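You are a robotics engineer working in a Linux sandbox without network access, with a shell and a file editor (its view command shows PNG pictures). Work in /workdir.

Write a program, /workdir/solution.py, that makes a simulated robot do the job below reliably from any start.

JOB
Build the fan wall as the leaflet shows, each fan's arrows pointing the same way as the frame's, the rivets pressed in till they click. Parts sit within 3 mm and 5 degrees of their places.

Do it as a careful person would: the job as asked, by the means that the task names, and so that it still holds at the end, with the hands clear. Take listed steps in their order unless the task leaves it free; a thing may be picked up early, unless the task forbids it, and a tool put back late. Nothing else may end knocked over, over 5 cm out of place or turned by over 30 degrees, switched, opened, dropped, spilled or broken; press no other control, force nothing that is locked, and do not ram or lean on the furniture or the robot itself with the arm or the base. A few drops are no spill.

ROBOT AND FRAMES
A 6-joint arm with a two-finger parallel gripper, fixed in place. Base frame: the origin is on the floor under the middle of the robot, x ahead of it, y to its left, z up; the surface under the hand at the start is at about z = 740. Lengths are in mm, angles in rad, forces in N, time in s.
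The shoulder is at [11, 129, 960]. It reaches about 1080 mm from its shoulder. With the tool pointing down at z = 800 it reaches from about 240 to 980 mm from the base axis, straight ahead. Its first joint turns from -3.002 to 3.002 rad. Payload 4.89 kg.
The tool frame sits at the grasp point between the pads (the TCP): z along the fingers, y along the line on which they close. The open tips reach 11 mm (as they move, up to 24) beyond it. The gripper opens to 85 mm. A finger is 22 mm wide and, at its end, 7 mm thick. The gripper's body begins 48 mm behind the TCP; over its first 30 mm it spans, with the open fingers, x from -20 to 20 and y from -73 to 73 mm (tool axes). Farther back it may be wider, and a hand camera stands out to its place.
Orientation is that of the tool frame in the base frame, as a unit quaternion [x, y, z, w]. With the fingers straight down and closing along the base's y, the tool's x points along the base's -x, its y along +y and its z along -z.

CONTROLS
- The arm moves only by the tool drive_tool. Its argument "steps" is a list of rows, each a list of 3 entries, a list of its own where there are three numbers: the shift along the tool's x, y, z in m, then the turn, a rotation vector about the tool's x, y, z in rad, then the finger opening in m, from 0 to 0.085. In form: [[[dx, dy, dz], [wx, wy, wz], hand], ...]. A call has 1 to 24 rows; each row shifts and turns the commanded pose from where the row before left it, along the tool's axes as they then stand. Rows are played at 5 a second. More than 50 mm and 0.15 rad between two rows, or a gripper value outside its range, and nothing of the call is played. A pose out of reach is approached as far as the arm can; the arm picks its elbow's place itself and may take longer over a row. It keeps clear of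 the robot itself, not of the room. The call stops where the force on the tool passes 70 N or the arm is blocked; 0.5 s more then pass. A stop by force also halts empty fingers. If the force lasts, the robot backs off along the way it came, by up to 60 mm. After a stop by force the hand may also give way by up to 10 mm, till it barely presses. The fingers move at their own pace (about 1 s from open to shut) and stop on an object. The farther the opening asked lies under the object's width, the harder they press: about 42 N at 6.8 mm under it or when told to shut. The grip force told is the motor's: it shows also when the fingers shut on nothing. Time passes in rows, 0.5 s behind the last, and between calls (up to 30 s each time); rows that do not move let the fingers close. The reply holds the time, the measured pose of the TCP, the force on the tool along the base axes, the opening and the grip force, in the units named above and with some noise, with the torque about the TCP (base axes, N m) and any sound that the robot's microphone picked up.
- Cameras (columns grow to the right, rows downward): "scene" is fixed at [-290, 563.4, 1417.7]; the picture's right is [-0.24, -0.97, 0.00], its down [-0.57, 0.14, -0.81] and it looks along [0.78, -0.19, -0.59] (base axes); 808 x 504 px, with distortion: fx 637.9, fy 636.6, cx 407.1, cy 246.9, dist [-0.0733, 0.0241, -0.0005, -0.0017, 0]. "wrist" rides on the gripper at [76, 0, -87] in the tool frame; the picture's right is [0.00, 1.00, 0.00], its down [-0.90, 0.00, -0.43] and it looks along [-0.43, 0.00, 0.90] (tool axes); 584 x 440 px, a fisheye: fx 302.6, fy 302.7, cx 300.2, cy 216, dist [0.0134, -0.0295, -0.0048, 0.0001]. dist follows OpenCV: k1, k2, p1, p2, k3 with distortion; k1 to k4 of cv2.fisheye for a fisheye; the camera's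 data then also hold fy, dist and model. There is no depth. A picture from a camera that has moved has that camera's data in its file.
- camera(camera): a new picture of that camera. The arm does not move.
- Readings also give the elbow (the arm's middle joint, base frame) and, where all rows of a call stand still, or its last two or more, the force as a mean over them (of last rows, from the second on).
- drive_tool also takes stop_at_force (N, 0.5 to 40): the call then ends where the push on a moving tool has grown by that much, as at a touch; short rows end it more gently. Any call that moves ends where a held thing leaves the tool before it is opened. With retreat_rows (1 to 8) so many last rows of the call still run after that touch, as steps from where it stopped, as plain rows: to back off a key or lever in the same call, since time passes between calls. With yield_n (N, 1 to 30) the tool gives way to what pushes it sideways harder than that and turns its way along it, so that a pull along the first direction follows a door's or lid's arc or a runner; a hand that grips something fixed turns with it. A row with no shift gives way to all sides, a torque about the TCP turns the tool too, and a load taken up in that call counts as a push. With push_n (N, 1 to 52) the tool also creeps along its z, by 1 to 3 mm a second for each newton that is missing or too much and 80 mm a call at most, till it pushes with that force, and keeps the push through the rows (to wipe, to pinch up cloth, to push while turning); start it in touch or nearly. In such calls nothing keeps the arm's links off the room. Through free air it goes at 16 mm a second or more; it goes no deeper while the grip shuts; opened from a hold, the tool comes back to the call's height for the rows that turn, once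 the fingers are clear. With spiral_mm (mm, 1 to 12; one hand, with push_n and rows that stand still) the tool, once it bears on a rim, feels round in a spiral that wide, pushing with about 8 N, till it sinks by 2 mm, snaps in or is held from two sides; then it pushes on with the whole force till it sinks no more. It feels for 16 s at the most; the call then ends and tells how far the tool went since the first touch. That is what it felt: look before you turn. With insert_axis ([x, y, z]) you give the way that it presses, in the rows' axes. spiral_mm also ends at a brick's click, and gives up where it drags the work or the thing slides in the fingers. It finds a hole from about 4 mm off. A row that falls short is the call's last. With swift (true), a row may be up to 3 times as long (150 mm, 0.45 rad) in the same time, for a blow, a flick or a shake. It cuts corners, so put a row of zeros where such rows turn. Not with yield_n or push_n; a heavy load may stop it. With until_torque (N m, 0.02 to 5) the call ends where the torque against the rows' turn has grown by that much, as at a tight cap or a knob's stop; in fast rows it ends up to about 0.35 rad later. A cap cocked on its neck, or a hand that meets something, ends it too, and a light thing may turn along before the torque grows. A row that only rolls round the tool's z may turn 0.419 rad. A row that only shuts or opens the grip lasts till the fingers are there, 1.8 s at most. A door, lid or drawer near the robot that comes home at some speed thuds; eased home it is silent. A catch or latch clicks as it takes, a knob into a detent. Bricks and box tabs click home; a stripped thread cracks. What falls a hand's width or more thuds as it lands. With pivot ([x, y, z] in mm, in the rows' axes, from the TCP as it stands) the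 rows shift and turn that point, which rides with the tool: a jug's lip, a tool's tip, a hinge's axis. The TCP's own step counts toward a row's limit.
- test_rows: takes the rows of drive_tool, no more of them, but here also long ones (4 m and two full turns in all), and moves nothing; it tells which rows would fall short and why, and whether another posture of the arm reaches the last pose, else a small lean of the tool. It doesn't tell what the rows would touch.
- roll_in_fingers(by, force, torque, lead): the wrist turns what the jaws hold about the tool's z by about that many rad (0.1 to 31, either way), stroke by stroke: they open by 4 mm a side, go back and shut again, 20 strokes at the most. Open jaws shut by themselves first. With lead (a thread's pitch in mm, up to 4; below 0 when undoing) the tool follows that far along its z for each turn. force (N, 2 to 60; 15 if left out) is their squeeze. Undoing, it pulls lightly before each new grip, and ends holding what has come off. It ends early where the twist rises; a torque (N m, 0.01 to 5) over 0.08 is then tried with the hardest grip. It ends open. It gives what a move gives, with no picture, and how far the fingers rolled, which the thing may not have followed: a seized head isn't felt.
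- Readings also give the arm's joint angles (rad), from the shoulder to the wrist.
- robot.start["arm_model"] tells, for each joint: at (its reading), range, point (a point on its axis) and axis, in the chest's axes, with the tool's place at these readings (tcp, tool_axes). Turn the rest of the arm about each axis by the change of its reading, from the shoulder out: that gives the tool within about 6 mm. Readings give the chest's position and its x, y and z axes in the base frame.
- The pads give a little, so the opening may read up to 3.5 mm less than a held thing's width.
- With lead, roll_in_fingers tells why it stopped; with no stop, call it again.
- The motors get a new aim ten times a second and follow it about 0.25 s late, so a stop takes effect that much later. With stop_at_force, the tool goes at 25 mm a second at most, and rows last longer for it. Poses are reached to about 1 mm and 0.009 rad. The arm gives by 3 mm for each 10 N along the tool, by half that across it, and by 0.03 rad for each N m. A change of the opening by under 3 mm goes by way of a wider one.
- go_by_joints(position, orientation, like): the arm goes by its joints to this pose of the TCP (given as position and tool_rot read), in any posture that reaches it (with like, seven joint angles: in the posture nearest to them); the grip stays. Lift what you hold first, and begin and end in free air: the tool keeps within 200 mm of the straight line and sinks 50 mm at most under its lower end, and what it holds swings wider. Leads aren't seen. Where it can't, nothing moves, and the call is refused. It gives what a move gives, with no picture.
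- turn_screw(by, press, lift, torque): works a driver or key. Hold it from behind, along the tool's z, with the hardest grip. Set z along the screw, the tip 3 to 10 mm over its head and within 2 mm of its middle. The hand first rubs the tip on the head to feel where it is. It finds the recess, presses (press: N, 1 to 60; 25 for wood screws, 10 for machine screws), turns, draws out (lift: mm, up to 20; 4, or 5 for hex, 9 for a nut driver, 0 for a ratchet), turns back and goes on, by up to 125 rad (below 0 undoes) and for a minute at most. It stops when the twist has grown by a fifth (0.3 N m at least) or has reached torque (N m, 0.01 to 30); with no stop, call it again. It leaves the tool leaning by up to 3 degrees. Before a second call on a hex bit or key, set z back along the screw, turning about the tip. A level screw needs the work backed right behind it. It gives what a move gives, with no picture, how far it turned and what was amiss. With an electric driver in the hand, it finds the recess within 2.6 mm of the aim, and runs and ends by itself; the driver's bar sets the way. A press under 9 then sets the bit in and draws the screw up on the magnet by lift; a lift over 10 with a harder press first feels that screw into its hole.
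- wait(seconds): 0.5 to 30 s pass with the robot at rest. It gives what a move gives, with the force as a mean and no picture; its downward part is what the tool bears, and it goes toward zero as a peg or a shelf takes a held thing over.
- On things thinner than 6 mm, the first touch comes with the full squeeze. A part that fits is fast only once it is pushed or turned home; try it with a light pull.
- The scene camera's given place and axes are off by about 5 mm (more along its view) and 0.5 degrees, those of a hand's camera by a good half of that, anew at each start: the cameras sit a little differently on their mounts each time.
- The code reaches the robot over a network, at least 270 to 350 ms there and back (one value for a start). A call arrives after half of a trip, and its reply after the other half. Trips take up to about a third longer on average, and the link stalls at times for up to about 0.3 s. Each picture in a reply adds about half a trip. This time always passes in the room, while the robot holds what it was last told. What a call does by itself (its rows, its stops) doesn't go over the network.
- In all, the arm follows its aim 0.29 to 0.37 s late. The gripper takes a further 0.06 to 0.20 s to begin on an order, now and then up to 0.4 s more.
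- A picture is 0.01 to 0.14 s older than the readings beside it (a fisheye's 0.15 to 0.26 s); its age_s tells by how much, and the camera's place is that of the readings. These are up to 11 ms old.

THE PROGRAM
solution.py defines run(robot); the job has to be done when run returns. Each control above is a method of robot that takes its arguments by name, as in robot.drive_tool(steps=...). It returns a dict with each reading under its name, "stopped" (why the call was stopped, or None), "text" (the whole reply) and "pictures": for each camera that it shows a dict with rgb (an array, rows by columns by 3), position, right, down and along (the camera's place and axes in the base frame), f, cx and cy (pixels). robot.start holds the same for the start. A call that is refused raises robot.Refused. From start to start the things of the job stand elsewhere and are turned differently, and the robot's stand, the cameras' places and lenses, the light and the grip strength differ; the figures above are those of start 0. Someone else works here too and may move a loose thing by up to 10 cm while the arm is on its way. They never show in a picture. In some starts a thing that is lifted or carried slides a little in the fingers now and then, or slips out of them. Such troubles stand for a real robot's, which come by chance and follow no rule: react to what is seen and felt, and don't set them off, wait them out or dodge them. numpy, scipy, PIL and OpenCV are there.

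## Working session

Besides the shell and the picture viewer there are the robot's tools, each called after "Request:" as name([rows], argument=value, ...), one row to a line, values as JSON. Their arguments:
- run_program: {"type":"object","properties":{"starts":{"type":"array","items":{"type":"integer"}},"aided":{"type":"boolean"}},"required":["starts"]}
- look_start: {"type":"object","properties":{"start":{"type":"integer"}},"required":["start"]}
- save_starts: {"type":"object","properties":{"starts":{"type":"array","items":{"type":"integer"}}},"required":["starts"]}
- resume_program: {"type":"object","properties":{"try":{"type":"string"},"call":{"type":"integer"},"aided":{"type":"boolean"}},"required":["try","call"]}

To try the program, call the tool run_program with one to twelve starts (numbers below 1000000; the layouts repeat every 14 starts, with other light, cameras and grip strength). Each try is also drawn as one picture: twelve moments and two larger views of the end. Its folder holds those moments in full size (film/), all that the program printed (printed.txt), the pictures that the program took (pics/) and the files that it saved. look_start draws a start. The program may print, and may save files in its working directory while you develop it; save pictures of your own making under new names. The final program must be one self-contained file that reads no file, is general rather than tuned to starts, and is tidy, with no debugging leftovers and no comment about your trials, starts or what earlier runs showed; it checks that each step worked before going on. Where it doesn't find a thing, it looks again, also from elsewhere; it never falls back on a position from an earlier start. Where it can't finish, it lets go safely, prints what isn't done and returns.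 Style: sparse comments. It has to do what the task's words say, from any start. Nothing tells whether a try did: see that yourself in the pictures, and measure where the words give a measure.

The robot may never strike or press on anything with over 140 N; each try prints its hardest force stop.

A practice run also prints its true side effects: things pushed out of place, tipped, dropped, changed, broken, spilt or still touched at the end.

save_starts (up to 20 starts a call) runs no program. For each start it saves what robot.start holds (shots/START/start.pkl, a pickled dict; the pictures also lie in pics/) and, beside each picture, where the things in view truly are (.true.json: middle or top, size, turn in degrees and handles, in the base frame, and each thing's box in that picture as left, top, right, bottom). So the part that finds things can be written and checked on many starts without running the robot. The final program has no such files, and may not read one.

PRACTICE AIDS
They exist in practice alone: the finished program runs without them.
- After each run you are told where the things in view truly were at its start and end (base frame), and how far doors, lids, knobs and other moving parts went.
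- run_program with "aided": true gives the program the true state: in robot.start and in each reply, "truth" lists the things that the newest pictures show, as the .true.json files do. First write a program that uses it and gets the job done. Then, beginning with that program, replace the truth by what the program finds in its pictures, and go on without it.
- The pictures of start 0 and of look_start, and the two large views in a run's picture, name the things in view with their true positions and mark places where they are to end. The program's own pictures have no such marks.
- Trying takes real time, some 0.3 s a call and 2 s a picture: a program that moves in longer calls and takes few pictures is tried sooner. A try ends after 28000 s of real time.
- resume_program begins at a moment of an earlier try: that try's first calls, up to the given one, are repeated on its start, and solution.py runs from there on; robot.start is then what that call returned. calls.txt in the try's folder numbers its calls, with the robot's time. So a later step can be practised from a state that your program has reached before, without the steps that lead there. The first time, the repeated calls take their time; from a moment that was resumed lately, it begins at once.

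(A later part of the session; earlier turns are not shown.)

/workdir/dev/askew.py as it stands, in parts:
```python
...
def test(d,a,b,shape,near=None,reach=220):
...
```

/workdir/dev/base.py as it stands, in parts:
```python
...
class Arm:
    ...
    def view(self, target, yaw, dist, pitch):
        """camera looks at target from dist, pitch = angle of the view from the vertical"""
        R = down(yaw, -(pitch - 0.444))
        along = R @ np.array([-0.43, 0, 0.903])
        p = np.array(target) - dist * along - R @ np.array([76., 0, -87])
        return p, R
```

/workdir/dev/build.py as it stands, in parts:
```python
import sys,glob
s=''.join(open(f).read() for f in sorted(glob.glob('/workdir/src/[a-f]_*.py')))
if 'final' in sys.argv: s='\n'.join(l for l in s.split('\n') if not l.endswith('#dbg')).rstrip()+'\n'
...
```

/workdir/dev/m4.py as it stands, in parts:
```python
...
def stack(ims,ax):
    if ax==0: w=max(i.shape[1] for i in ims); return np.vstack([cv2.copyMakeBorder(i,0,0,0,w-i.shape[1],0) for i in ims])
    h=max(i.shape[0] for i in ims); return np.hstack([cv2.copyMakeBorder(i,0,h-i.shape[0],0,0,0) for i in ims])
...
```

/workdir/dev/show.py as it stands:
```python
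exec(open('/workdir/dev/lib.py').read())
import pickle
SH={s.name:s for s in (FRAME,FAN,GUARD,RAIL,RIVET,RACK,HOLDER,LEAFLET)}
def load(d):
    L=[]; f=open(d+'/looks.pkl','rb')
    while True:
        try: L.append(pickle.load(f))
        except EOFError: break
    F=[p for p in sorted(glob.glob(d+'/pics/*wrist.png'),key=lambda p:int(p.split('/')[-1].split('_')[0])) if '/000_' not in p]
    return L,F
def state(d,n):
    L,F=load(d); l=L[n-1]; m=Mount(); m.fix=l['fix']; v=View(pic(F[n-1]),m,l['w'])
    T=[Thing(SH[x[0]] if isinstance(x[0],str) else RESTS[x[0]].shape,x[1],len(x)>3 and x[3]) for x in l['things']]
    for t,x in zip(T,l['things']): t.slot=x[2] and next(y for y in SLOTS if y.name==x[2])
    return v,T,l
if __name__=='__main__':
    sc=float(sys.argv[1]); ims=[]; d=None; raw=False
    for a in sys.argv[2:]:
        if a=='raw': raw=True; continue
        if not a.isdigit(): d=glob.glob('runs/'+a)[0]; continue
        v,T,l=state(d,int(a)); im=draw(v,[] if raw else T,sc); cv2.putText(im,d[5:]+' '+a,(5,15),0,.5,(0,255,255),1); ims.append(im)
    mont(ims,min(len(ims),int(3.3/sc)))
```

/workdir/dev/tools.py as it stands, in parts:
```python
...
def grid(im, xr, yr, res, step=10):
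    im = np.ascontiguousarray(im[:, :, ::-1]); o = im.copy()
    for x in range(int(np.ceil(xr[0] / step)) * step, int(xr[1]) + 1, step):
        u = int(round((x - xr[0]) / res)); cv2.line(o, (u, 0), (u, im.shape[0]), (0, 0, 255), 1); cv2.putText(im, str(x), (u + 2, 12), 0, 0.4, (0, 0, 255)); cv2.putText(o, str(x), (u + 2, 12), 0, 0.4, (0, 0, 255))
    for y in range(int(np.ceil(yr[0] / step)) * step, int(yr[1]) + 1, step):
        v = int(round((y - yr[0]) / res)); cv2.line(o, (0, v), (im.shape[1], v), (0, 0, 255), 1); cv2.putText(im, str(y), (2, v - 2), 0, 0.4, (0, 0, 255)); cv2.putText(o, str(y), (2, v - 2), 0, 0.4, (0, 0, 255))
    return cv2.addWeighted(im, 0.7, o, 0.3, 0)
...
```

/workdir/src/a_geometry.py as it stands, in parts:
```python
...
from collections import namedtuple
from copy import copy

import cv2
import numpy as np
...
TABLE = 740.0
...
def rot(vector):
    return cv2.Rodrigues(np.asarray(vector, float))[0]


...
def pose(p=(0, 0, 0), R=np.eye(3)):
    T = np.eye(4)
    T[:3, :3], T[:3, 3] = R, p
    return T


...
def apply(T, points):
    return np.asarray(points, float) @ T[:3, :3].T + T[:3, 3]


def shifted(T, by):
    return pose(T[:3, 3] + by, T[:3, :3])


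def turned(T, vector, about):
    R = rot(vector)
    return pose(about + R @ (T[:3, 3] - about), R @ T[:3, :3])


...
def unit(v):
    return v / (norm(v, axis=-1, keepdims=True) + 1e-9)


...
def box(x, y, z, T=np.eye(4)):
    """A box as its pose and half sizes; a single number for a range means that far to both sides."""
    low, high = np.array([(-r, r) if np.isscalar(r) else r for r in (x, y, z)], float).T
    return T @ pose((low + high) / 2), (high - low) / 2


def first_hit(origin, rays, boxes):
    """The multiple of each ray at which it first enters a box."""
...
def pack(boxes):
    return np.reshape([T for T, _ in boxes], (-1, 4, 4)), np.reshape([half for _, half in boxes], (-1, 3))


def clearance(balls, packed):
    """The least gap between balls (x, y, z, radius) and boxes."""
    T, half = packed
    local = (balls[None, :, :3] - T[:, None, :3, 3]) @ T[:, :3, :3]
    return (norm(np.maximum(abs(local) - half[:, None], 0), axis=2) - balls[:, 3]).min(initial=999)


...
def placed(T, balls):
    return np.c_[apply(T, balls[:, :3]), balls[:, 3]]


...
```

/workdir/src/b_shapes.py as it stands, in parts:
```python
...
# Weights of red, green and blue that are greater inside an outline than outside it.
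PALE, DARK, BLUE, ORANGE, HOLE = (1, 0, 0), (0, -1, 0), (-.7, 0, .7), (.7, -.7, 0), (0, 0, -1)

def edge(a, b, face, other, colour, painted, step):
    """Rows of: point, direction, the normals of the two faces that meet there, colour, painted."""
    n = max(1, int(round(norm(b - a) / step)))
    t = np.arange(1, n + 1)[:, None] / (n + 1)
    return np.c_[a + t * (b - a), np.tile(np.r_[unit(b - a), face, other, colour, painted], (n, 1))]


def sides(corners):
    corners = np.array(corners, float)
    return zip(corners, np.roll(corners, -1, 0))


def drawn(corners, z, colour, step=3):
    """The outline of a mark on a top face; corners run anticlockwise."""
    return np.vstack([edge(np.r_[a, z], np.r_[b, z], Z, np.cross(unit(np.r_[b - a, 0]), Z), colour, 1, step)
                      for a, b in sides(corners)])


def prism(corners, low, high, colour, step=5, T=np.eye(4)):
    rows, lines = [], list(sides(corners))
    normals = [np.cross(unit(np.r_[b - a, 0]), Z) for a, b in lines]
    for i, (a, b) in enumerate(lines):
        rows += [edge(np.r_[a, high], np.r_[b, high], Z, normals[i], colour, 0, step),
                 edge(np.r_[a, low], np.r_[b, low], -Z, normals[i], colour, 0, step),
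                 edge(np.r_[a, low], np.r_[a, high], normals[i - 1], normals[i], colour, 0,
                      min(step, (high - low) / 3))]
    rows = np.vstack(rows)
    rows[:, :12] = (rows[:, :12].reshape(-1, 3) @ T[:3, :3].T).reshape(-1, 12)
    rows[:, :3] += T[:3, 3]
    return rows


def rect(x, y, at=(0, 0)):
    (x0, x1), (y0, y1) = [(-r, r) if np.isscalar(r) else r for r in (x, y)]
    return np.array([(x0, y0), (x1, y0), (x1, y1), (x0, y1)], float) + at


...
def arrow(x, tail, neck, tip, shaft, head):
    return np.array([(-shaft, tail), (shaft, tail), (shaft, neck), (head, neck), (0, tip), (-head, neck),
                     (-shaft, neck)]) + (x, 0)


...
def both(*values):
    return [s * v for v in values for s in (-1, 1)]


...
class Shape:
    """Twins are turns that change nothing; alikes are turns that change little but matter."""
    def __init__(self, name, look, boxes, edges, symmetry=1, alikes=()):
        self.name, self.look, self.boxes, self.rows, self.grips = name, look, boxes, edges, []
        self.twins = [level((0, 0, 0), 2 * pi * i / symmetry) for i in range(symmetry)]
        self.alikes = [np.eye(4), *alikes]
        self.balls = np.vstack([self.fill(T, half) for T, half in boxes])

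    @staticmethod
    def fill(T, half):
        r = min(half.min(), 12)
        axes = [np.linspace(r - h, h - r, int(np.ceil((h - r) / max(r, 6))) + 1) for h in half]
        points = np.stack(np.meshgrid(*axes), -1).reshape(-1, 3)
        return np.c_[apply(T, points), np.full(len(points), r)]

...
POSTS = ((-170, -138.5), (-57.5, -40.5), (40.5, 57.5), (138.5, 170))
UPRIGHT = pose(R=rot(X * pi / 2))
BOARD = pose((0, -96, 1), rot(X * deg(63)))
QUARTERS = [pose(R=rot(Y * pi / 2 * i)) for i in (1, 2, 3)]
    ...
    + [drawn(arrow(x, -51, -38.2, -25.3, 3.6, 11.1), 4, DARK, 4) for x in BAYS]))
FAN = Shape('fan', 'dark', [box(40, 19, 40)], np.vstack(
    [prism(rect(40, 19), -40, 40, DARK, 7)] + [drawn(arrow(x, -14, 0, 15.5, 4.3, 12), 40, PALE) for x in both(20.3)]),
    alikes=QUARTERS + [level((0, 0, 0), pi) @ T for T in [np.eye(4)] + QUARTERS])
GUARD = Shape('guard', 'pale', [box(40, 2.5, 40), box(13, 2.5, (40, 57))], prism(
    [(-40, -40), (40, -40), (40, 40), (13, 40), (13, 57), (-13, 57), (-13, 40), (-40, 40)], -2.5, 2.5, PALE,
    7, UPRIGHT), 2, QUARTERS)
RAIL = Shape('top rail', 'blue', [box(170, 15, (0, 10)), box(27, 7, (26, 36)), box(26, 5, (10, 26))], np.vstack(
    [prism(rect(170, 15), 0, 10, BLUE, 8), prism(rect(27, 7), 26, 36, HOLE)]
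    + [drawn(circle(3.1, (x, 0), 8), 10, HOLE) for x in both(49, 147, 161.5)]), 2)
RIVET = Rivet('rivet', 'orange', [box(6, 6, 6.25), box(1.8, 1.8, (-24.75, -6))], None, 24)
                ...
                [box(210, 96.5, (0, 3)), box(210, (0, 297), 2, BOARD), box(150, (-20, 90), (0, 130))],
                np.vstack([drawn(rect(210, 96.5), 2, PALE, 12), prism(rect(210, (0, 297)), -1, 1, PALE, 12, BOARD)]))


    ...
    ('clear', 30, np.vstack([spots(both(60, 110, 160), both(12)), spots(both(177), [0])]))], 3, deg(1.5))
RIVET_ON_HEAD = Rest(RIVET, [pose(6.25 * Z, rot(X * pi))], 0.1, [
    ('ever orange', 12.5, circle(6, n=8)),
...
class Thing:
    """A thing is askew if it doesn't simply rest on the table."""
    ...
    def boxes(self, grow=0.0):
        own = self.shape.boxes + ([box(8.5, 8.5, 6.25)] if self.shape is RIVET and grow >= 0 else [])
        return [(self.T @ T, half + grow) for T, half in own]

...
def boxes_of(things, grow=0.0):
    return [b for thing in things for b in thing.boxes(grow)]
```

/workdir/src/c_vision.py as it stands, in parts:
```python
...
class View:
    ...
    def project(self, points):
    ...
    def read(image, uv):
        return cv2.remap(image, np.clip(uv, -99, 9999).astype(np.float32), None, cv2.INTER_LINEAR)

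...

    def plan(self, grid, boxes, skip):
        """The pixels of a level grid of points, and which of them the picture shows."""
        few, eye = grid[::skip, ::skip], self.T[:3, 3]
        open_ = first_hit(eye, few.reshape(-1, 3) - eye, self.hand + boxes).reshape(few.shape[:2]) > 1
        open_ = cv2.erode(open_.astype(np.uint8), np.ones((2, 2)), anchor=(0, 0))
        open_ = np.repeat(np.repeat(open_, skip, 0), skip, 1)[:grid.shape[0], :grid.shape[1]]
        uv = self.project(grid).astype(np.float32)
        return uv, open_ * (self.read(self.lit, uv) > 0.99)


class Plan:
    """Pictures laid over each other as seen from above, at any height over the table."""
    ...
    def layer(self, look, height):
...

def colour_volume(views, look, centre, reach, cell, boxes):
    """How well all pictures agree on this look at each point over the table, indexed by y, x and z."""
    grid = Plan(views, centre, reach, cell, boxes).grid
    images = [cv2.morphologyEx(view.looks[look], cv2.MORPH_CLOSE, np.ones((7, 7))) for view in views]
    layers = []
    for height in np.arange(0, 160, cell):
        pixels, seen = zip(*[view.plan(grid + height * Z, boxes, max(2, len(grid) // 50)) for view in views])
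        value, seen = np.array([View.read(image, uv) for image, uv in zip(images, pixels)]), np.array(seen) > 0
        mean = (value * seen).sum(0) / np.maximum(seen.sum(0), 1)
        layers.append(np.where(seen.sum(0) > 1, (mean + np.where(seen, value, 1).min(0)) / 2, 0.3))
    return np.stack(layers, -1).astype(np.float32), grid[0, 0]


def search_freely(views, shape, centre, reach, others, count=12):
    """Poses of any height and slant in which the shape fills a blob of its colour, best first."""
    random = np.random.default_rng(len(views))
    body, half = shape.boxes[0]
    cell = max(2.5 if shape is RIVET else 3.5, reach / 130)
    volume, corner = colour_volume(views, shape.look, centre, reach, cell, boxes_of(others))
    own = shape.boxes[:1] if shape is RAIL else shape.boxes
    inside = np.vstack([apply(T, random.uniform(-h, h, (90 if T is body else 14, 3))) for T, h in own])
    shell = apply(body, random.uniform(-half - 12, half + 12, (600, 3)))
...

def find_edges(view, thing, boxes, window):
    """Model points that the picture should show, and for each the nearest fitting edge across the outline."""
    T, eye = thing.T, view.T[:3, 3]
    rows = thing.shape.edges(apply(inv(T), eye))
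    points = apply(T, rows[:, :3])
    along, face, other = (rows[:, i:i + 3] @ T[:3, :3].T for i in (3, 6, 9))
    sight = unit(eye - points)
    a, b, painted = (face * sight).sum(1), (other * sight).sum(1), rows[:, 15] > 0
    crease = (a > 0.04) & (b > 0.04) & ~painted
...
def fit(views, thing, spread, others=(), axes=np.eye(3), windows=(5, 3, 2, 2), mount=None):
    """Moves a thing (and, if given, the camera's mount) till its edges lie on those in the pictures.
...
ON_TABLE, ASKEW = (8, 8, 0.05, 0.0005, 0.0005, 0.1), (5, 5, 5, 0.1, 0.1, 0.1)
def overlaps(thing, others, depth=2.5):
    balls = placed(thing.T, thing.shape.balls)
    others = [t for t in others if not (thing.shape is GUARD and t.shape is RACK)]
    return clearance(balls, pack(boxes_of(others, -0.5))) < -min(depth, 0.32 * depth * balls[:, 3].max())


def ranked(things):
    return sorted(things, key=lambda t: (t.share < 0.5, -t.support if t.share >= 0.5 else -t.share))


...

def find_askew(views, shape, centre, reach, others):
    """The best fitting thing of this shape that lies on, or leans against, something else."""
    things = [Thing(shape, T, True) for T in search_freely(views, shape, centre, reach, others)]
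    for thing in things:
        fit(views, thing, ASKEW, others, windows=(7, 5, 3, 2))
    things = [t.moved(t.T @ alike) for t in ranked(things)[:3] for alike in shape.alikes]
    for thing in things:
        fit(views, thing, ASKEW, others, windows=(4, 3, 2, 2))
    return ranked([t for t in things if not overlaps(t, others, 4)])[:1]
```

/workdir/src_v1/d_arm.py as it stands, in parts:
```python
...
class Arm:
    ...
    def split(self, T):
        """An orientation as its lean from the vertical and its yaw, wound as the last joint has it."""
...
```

```bash
cd /workdir; cat > dev/ed.py <<'E'
A,B,C,D,E,F=['/workdir/src/'+n for n in ('a_geometry.py','b_shapes.py','c_vision.py','d_arm.py','e_job.py','f_dbg.py')]
def sub(path, old, new):
    s=open(path).read()
    assert s.count(old)==1, (path, s.count(old), old[:70])
    open(path,'w').write(s.replace(old,new))
def span(path, first, nxt, new):
    s=open(path).read()
    assert s.count(first)==1, (path, s.count(first), first)
    i=s.index(first); j=s.index(nxt,i+1) if nxt else len(s)
    open(path,'w').write(s[:i]+new+s[j:])
E
cat > /tmp/e.py <<'EOF'
exec(open('/workdir/dev/ed.py').read())
sub(B,"PALE, DARK, BLUE, ORANGE, HOLE = (1, 0, 0), (0, -1, 0), (-.7, 0, .7), (.7, -.7, 0), (0, 0, -1)",
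      "PALE, DARK, HOLE = (1, 0, 0), (0, -1, 0), (0, 0, -1)\nBLUE, ORANGE, GOLD = (-.7, 0, .7), (.7, -.7, 0), (.5, .8, -.5)")
span(B,"def prism(","def rect(",'''def prism(corners, low, high, colour, step=5):
    rows, lines = [], list(sides(corners))
    normals = [np.cross(unit(np.r_[b - a, 0]), Z) for a, b in lines]
    for i, (a, b) in enumerate(lines):
        rows += [edge(np.r_[a, high], np.r_[b, high], Z, normals[i], colour, 0, step),
                 edge(np.r_[a, low], np.r_[b, low], -Z, normals[i], colour, 0, step),
                 edge(np.r_[a, low], np.r_[a, high], normals[i - 1], normals[i], colour, 0,
                      min(step, (high - low) / 3))]
    return np.vstack(rows)


def carried(T, rows):
    vectors = (rows[:, 3:12].reshape(-1, 3) @ T[:3, :3].T).reshape(-1, 9)
    return np.c_[apply(T, rows[:, :3]), vectors, rows[:, 12:]]


''')
sub(B,"UPRIGHT = pose(R=rot(X * pi / 2))","UPRIGHT, FLIP = pose(R=rot(X * pi / 2)), pose(R=rot(X * pi))")
span(B,"FAN = Shape(","RAIL = Shape(",'''FAN = Shape('fan', 'dark', [box(40, 19, 40)], np.vstack(
    [prism(rect(40, 19), -40, 40, DARK, 7)] + [drawn(arrow(x, -14, 0, 15.5, 4.3, 12), 40, PALE) for x in both(20.3)]
    + [carried(FLIP, drawn(rect(2.2, 8.3, (x, 0)), 40, GOLD)) for x in (-8, 0, 8)]),
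    alikes=QUARTERS + [FLIP @ T for T in [np.eye(4)] + QUARTERS])
GUARD = Shape('guard', 'pale', [box(40, 2.5, 40), box(13, 2.5, (40, 57))], carried(UPRIGHT, prism(
    [(-40, -40), (40, -40), (40, 40), (13, 40), (13, 57), (-13, 57), (-13, 40), (-40, 40)], -2.5, 2.5, PALE, 7)),
    2, QUARTERS)
''')
sub(B,"                np.vstack([drawn(rect(210, 96.5), 2, PALE, 12), prism(rect(210, (0, 297)), -1, 1, PALE, 12, BOARD)]))",
      "                np.vstack([drawn(rect(210, 96.5), 2, PALE, 12),\n                           carried(BOARD, prism(rect(210, (0, 297)), -1, 1, PALE, 12))]))")
sub(B,"[pose(6.25 * Z, rot(X * pi))]","[shifted(FLIP, 6.25 * Z)]")
sub(B,"        self.balls = np.vstack([self.fill(T, half) for T, half in boxes])\n",
"        self.balls = np.vstack([self.fill(T, half) for T, half in boxes])\n        self.corners = np.vstack([apply(T, half * list(product((-1, 1), repeat=3))) for T, half in boxes])\n")
sub(A,"from copy import copy\n","from copy import copy\nfrom itertools import islice, product\n")
span(C,"def search_freely(","def find_edges(",'''def search_freely(views, shape, centre, reach, others):
    """Poses of any height and slant in which the shape fills one of the blobs of its colour."""
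    random = np.random.default_rng(len(views))
    body, half = shape.boxes[0]
    cell = max(2.5 if shape is RIVET else 3.5, reach / 130)
    volume, corner = colour_volume(views, shape.look, centre, reach, cell, boxes_of(others))
    own = shape.boxes[:1] if shape is RAIL else shape.boxes
    inside = np.vstack([apply(T, random.uniform(-h, h, (90 if T is body else 14, 3))) for T, h in own])
    shell = apply(body, random.uniform(-half - 12, half + 12, (600, 3)))
    shell = shell[[clearance(np.r_[p, 0][None], pack(own)) > 4 for p in shell]][:110]

    def mean_at(points, R, p):
        x, y, z = np.moveaxis(np.rint((points @ R.transpose(0, 2, 1) + (p - corner)[:, None]) / cell), -1, 0)
        return volume.ravel()[np.ravel_multi_index(np.array([y, x, z], int), volume.shape, mode='clip')].mean(1)

    def anneal(place, count=1000):
        p, R = np.tile(place, (count, 1)), Rotation.from_quat(random.normal(size=(count, 4))).as_matrix()
        score = np.full(count, -9.0)
        for i, step in enumerate(np.geomspace(min(12, norm(half) / 2), 0.7, 140)):
            turn = random.normal(size=p.shape) * step / (norm(half) - half + 8) / 1.5
            Q, q = R @ Rotation.from_rotvec(turn).as_matrix(), p + random.normal(size=p.shape) * step * 0.6
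            q[:, 2] += np.maximum(0, TABLE - q[:, 2] - (Q[:, 2] @ shape.corners.T).min(1))
            new = mean_at(inside, Q, q) - 0.6 * mean_at(shell, Q, q)
            better = new > score
            score[better], R[better], p[better] = new[better], Q[better], q[better]
            if i % 20 == 19:
                keep = np.argsort(-score)[:max(120, len(score) // 2)]
                score, R, p = score[keep], R[keep], p[keep]
        return [pose(*best) for best in zip(p, R)]

    size = np.median(half) / cell
    blobs = gaussian_filter(volume, 0.4 * size) - gaussian_filter(volume, 1.3 * size)
    span, found = int(1.3 * size + 3), []
    for _ in range(10):
        y, x, z = np.unravel_index(blobs.argmax(), blobs.shape)
        blobs[tuple(slice(max(0, i - span), i + span + 1) for i in (y, x, z))] = -9
        room = len(found) + 3
        for T in anneal(corner + cell * np.array([x, y, z])):
            corners = apply(T, shape.corners)[:, None]
            new = all(norm(corners - apply(F, shape.corners), axis=2).min(1).max() > 8 for F in found)
            if len(found) < room and new and is_borne(Thing(shape, T), others, 7):
                found.append(T)
    return found


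''')
sub(C,"def ranked(things):",'''def is_borne(thing, others, slack):
    """Whether a thing touches the table or another thing, without being in one."""
    gap = min(apply(thing.T, thing.shape.corners)[:, 2].min() - TABLE,
              clearance(placed(thing.T, thing.shape.balls), pack(boxes_of(others))) - 2)
    return gap < slack and not overlaps(thing, others, slack)


def ranked(things):''')
sub(C,"if not overlaps(t, others, 4)])[:1]","if is_borne(t, others, 4)])[:1]")
EOF
python /tmp/e.py && cat >> dev/askew.py <<'E'
    test('013_start4',27,30,GUARD); test('013_start4',27,30,GUARD,1); test('013_start4',45,47,RAIL);test('013_start4',63,66,RIVET,1); test('013_start4',1,7,RAIL,1,700); test('013_start4',13,14,FAN,1)
E
python dev/askew.py
```

```text
012_start0 41 guard q0.37 n-28 [460.6 257.4 782.2] err [ 28.4 213.6   9.8] tilt 146 0 9s
012_start0 41 rivet q0.79 n94 [717.5 411.3 748.9] err [-0.5 -0.3 -0.9] tilt 91 90 15s
012_start2 19 fan q0.89 n271 [297.6 835.3 758.8] err [ 0.4 -1.3  0.2] tilt 91 90 11s
012_start2 19 fan q0.53 n12 [358.  625.  779.3] err [ 0.  -2.   0.7] tilt 90 0 11s
012_start2 34 fan q0.77 n172 [120.1 806.9 779.9] err [-0.1 -1.9  0.1] tilt 90 90 11s
012_start0 41 fan q0.16 n-215 [766.2 242.9 778.6] err [-186.2  183.1    5.4] tilt 90 0 11s
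013_start4 27 guard q0.80 n159 [739.  269.2 744.4] err [ 0.  -0.2 -2.4] tilt 90 90 11s
013_start4 27 guard q0.80 n159 [739.  269.2 744.4] err [ 0.  -0.2 -2.4] tilt 90 90 10s
013_start4 45 top rail q0.75 n173 [423.1 400.5 740.1] err [-7.1 -2.5 17.9] tilt 145 0 10s
013_start4 63 rivet q0.88 n95 [682.2 100.6 747.2] err [-0.2  0.4  1.8] tilt 82 90 10sTraceback (most recent call last):
  File "/workdir/dev/askew.py", line 19, in <module>
    test('013_start4',27,30,GUARD); test('013_start4',27,30,GUARD,1); test('013_start4',45,47,RAIL);test('013_start4',63,66,RIVET,1); test('013_start4',1,7,RAIL,1,700); test('013_start4',13,14,FAN,1)
                                                                                                                                      ~~~~^^^^^^^^^^^^^^^^^^^^^^^^^^^^^
  File "/workdir/dev/askew.py", line 9, in test
    t=min([t for t in T if t.shape is shape and not t.slot],key=lambda t:norm(t.T[:3,3]-c)); T.remove(t); c=t.T[:3,3]*(1,1,0)+(30,40,740)
ValueError: min() iterable argument is empty
```

```bash
cd /workdir; cat > /tmp/e.py <<'EOF'
exec(open('/workdir/dev/ed.py').read())
span(C,"    def plan(self, grid, boxes, skip):","        open_ = cv2.erode",'''    def plan(self, grid, boxes, skip, backdrop=()):
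        """The pixels of a level grid of points, and which of them show, other than against the backdrop."""
        few, eye = grid[::skip, ::skip], self.T[:3, 3]
        rays = few.reshape(-1, 3) - eye
        open_ = (first_hit(eye, rays, self.hand + boxes) > 1) & np.isinf(first_hit(eye, rays, backdrop))
        open_ = open_.reshape(few.shape[:2])
''')
span(C,"def colour_volume(","def search_freely(",'''def colour_volume(views, look, centre, reach, cell, others):
    """How well the pictures agree on this look at each point over the mat, indexed by y, x and z."""
    plan = Plan(views, centre, reach, cell, boxes_of(t for t in others if t.shape.look != look))
    alike = boxes_of([t for t in others if t.shape.look == look], 2)
    images = [cv2.morphologyEx(view.looks[look], cv2.MORPH_CLOSE, np.ones((7, 7))) for view in views]
    layers, skip = [], max(2, len(plan.grid) // 50)
    for height in np.arange(0, 160, cell):
        pixels, seen = zip(*[view.plan(plan.grid + height * Z, plan.boxes, skip, alike) for view in views])
        value, seen = np.array([View.read(image, uv) for image, uv in zip(images, pixels)]), np.array(seen) > 0
        mean = (value * seen).sum(0) / np.maximum(seen.sum(0), 1)
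        layers.append(np.where(seen.sum(0) > 1, (mean + np.where(seen, value, 1).min(0)) / 2, 0.15 + 0.3 * mean))
    mat = np.argwhere(np.nan_to_num(plan.layer('clear', 0)) > 0.6)[:, ::-1]
    over = np.zeros(plan.grid.shape[:2], np.uint8)
    if len(mat):
        cv2.fillConvexPoly(over, cv2.convexHull(mat.astype(np.int32)), 1)
    return np.where(over[..., None], np.stack(layers, -1), 0.15).astype(np.float32), plan.grid[0, 0]


def jolt(random, shape, step, count):
    """Random turns, about its own axes, and shifts that move a shape's outline by about this step."""
    half = shape.boxes[0][1]
    turn = random.normal(size=(count, 3)) * step / (norm(half) - half + 8) / 1.5
    return Rotation.from_rotvec(turn).as_matrix(), random.normal(size=(count, 3)) * step * 0.6


''')
sub(C,"cell, boxes_of(others))\n    own","cell, others)\n    own")
sub(C,'''            turn = random.normal(size=p.shape) * step / (norm(half) - half + 8) / 1.5
            Q, q = R @ Rotation.from_rotvec(turn).as_matrix(), p + random.normal(size=p.shape) * step * 0.6
''','''            turn, shift = jolt(random, shape, step, len(p))
            Q, q = R @ turn, p + shift
''')
sub(C,"size = np.median(half) / cell","size = np.cbrt(half.prod()) / cell")
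sub(C,"span, found = int(1.3 * size + 3), []","span, found = int(2 * size + 2), []")
span(C,"def find_askew(",None,'''def find_askew(views, shape, centre, reach, others):
    """The best fitting thing of this shape, though it lie on or lean against something else."""
    def best_of(poses, count):
        things = [Thing(shape, T, True) for T in poses]
        for thing in things:
            fit(views, thing, ASKEW, others, windows=(7, 5, 3, 2))
        return ranked([t for t in things if is_borne(t, others, 5)])[:count]

    found = best_of(search_freely(views, shape, centre, reach, others), 4)
    found = best_of([t.T @ alike for t in found for alike in shape.alikes], 2)
    random = np.random.default_rng(0)
    for step in (9, 6, 3) if found and found[0].share > 0.4 else ():
        found = ranked(found + best_of([found[0].T @ pose(p, R) for R, p in zip(*jolt(random, shape, step, 10))], 1))
    return found[:1]


''')
sub(B,"(-8, 0, 8)]),\n    alikes","(-8, 0, 8)]),\n    alikes")
sub(B,"for x in both(49, 147, 161.5)]), 2)","for x in both(49, 147, 161.5)]), 2,\n    [turned(np.eye(4), X * pi / 4 * i, 5 * Z) for i in range(1, 8)])")
EOF
python /tmp/e.py; sed -i "s/test('013_start4',1,7,RAIL,1,700); test('013_start4',13,14,FAN,1)/test('013_start4',13,14,FAN,1)/" dev/askew.py; python dev/askew.py
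```

```text
012_start0 41 guard q0.19 n-93 [491.5 231.  787.9] err [ -2.5 240.    4.1] tilt 43 0 17s
012_start0 41 rivet q0.80 n96 [717.4 411.3 748.9] err [-0.4 -0.3 -0.9] tilt 91 90 17s
012_start2 19 fan q0.90 n278 [297.6 835.3 758.8] err [ 0.4 -1.3  0.2] tilt 90 90 11s
012_start2 19 fan q0.86 n162 [358.  624.9 779.3] err [-0.  -1.9  0.7] tilt 0 0 11s
012_start2 34 fan q0.78 n179 [120.  806.7 780. ] err [-0.  -1.7  0. ] tilt 90 90 11s
012_start0 41 fan q0.31 n-33 [740.2 520.5 836.7] err [-160.2  -94.5  -52.7] tilt 113 0 9s
013_start4 27 guard q0.81 n167 [738.9 269.1 744.3] err [ 0.1 -0.1 -2.3] tilt 90 90 11s
013_start4 27 guard q0.82 n167 [739.  269.2 742.3] err [ 0.  -0.2 -0.3] tilt 90 90 9s
013_start4 45 top rail q0.93 n495 [414.9 398.  758.4] err [ 1.1  0.  -0.4] tilt 2 0 10s
013_start4 63 rivet q0.88 n101 [682.7 100.3 746.3] err [-0.7  0.7  2.7] tilt 78 90 14s
013_start4 13 fan q0.97 n193 [226.3 621.5 779.1] err [0.7 0.5 0.9] tilt 0 0 10s
```

```bash
cd /workdir; cat > /tmp/g.py <<'E'
exec(open('/workdir/dev/askew.py').read().split("\nif __name__")[0])
S=[state('runs/012_start0',n) for n in range(41,45)]; V=[s[0] for s in S]; T=S[-1][1]
c=np.mean([v.T[:3,3] for v in V],0); c[2]=740; print(c,[(t.shape.name,t.T[:3,3].round()) for t in T if not t.slot])
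vol,corner=colour_volume(V,'pale',c,220,3.5,T)
im=np.hstack([vol.max(2),vol.max(0),vol.max(1)]); cv2.imwrite('v/a.png',cv2.resize((im*255).astype(np.uint8),None,fx=4,fy=4))
for P in search_freely(V,GUARD,c,220,T):
    if norm(P[:2,3]-(767,223))<50:
        t=Thing(GUARD,P,True); print(P[:3,3].round(),P[:3,1].round(2),P[:3,2].round(2),end=' '); fit(V,t,ASKEW,T,windows=(7,5,3,2)); print(t.share,is_borne(t,T,5))
E
python /tmp/g.py
```

```text
[677.37524663 328.28256644 740.        ] [('leaflet', array([770., 642., 740.])), ('frame', array([500., 482., 740.])), ('top rail', array([390., 399., 740.])), ('rack', array([767., 229., 740.])), ('holder', array([662., 166., 740.])), ('rivet', array([568., 182., 749.])), ('rivet', array([541., 250., 749.])), ('rivet', array([904., 371., 749.])), ('rivet', array([726., 408., 748.]))]
```

View /workdir/v/a.png

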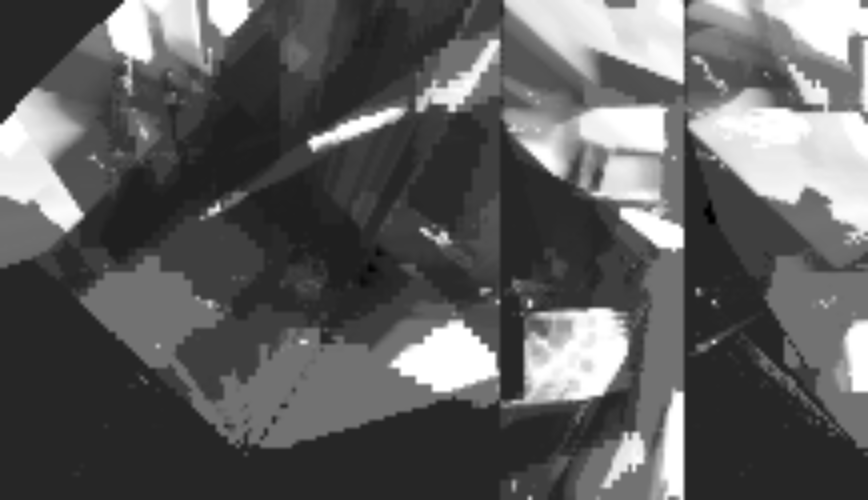

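```bash
cd /workdir; cat > /tmp/e.py <<'EOF'
exec(open('/workdir/dev/ed.py').read())
span(C,"def colour_volume(","def jolt(",'''def against_mat(views, centre, reach):
    """For each picture, the pixels that have the mat behind them."""
    plan = Plan(views, centre, reach, 8, [])
    _, labels, sizes, _ = cv2.connectedComponentsWithStats((plan.layer('clear', 0) > 0.8).astype(np.uint8), None, 4)
    mat = plan.grid[labels == 1 + sizes[1:, 4].argmax()] if len(sizes) > 1 else plan.grid.reshape(-1, 3)
    rim = np.vstack([np.linspace(a, b, 12) for a, b in sides(mat[cv2.convexHull(
        mat[:, :2].astype(np.float32), returnPoints=False)[:, 0]])])
    return [cv2.fillPoly(np.zeros_like(view.lit), [view.project(rim).astype(np.int32)], 1) for view in views]


def colour_volume(views, look, centre, reach, cell, others):
    """How well the pictures agree on this look at each point over the table, indexed by y, x and z."""
    plan = Plan(views, centre, reach, cell, boxes_of(t for t in others if t.shape.look != look))
    alike = boxes_of([t for t in others if t.shape.look == look], 2)
    images = [cv2.merge([cv2.morphologyEx(view.looks[look], cv2.MORPH_CLOSE, np.ones((7, 7))), mask])
              for view, mask in zip(views, against_mat(views, centre, reach + 300))]
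    layers, skip = [], max(2, len(plan.grid) // 50)
    for height in np.arange(0, 160, cell):
        pixels, seen = zip(*[view.plan(plan.grid + height * Z, plan.boxes, skip, alike) for view in views])
        value, plain = np.moveaxis([View.read(image, uv) for image, uv in zip(images, pixels)], -1, 0)
        seen = np.array(seen) * np.maximum(plain, 1 - value)
        mean = ((value * seen).sum(0) + 0.1) / (seen.sum(0) + 0.5)
        layers.append(mean * (1 - 0.5 * ((1 - value) * seen).max(0)))
    return np.stack(layers, -1).astype(np.float32), plan.grid[0, 0]


''')
span(C,"    size = np.cbrt(half","    span, found",'''    size, thin = np.cbrt(half.prod()) / cell, (half.min() + 3) / cell
    blobs = gaussian_filter(volume, 0.4 * thin) - gaussian_filter(volume, 1.3 * thin)
    blobs = gaussian_filter(np.maximum(blobs, 0) * volume, 0.6 * size)
''')
EOF
python /tmp/e.py; python dev/askew.py
```

```text
012_start0 41 guard q0.74 n98 [768.3 223.4 794.3] err [-1.3 -0.4 -0.3] tilt 6 6 10s
012_start0 41 rivet q0.80 n96 [717.5 411.2 748.8] err [-0.5 -0.2 -0.8] tilt 92 90 11s
012_start2 19 fan q0.90 n279 [297.6 835.3 758.8] err [ 0.4 -1.3  0.2] tilt 91 90 14s
012_start2 19 fan q0.90 n279 [297.6 835.3 758.8] err [ 0.4 -1.3  0.2] tilt 91 90 12s
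012_start2 34 fan q0.79 n183 [120.  806.7 780. ] err [ 0.  -1.7  0. ] tilt 90 90 13s
012_start0 41 fan q0.75 n31 [472.8 454.3 799.1] err [ 34.2  35.7 -15.1] tilt 47 0 10s
013_start4 27 guard q0.82 n171 [739.  269.2 742.3] err [ 0.  -0.2 -0.3] tilt 90 90 10s
013_start4 27 guard q0.83 n175 [739.  269.2 742.4] err [-0.  -0.2 -0.4] tilt 90 90 8s
013_start4 45 top rail q0.93 n495 [414.9 398.  758.4] err [ 1.1  0.  -0.4] tilt 2 0 9s
013_start4 63 rivet q0.87 n99 [682.7 100.3 746.2] err [-0.7  0.7  2.8] tilt 77 90 12s
013_start4 13 fan q0.97 n193 [226.3 621.4 779.1] err [0.7 0.6 0.9] tilt 0 0 6s
```

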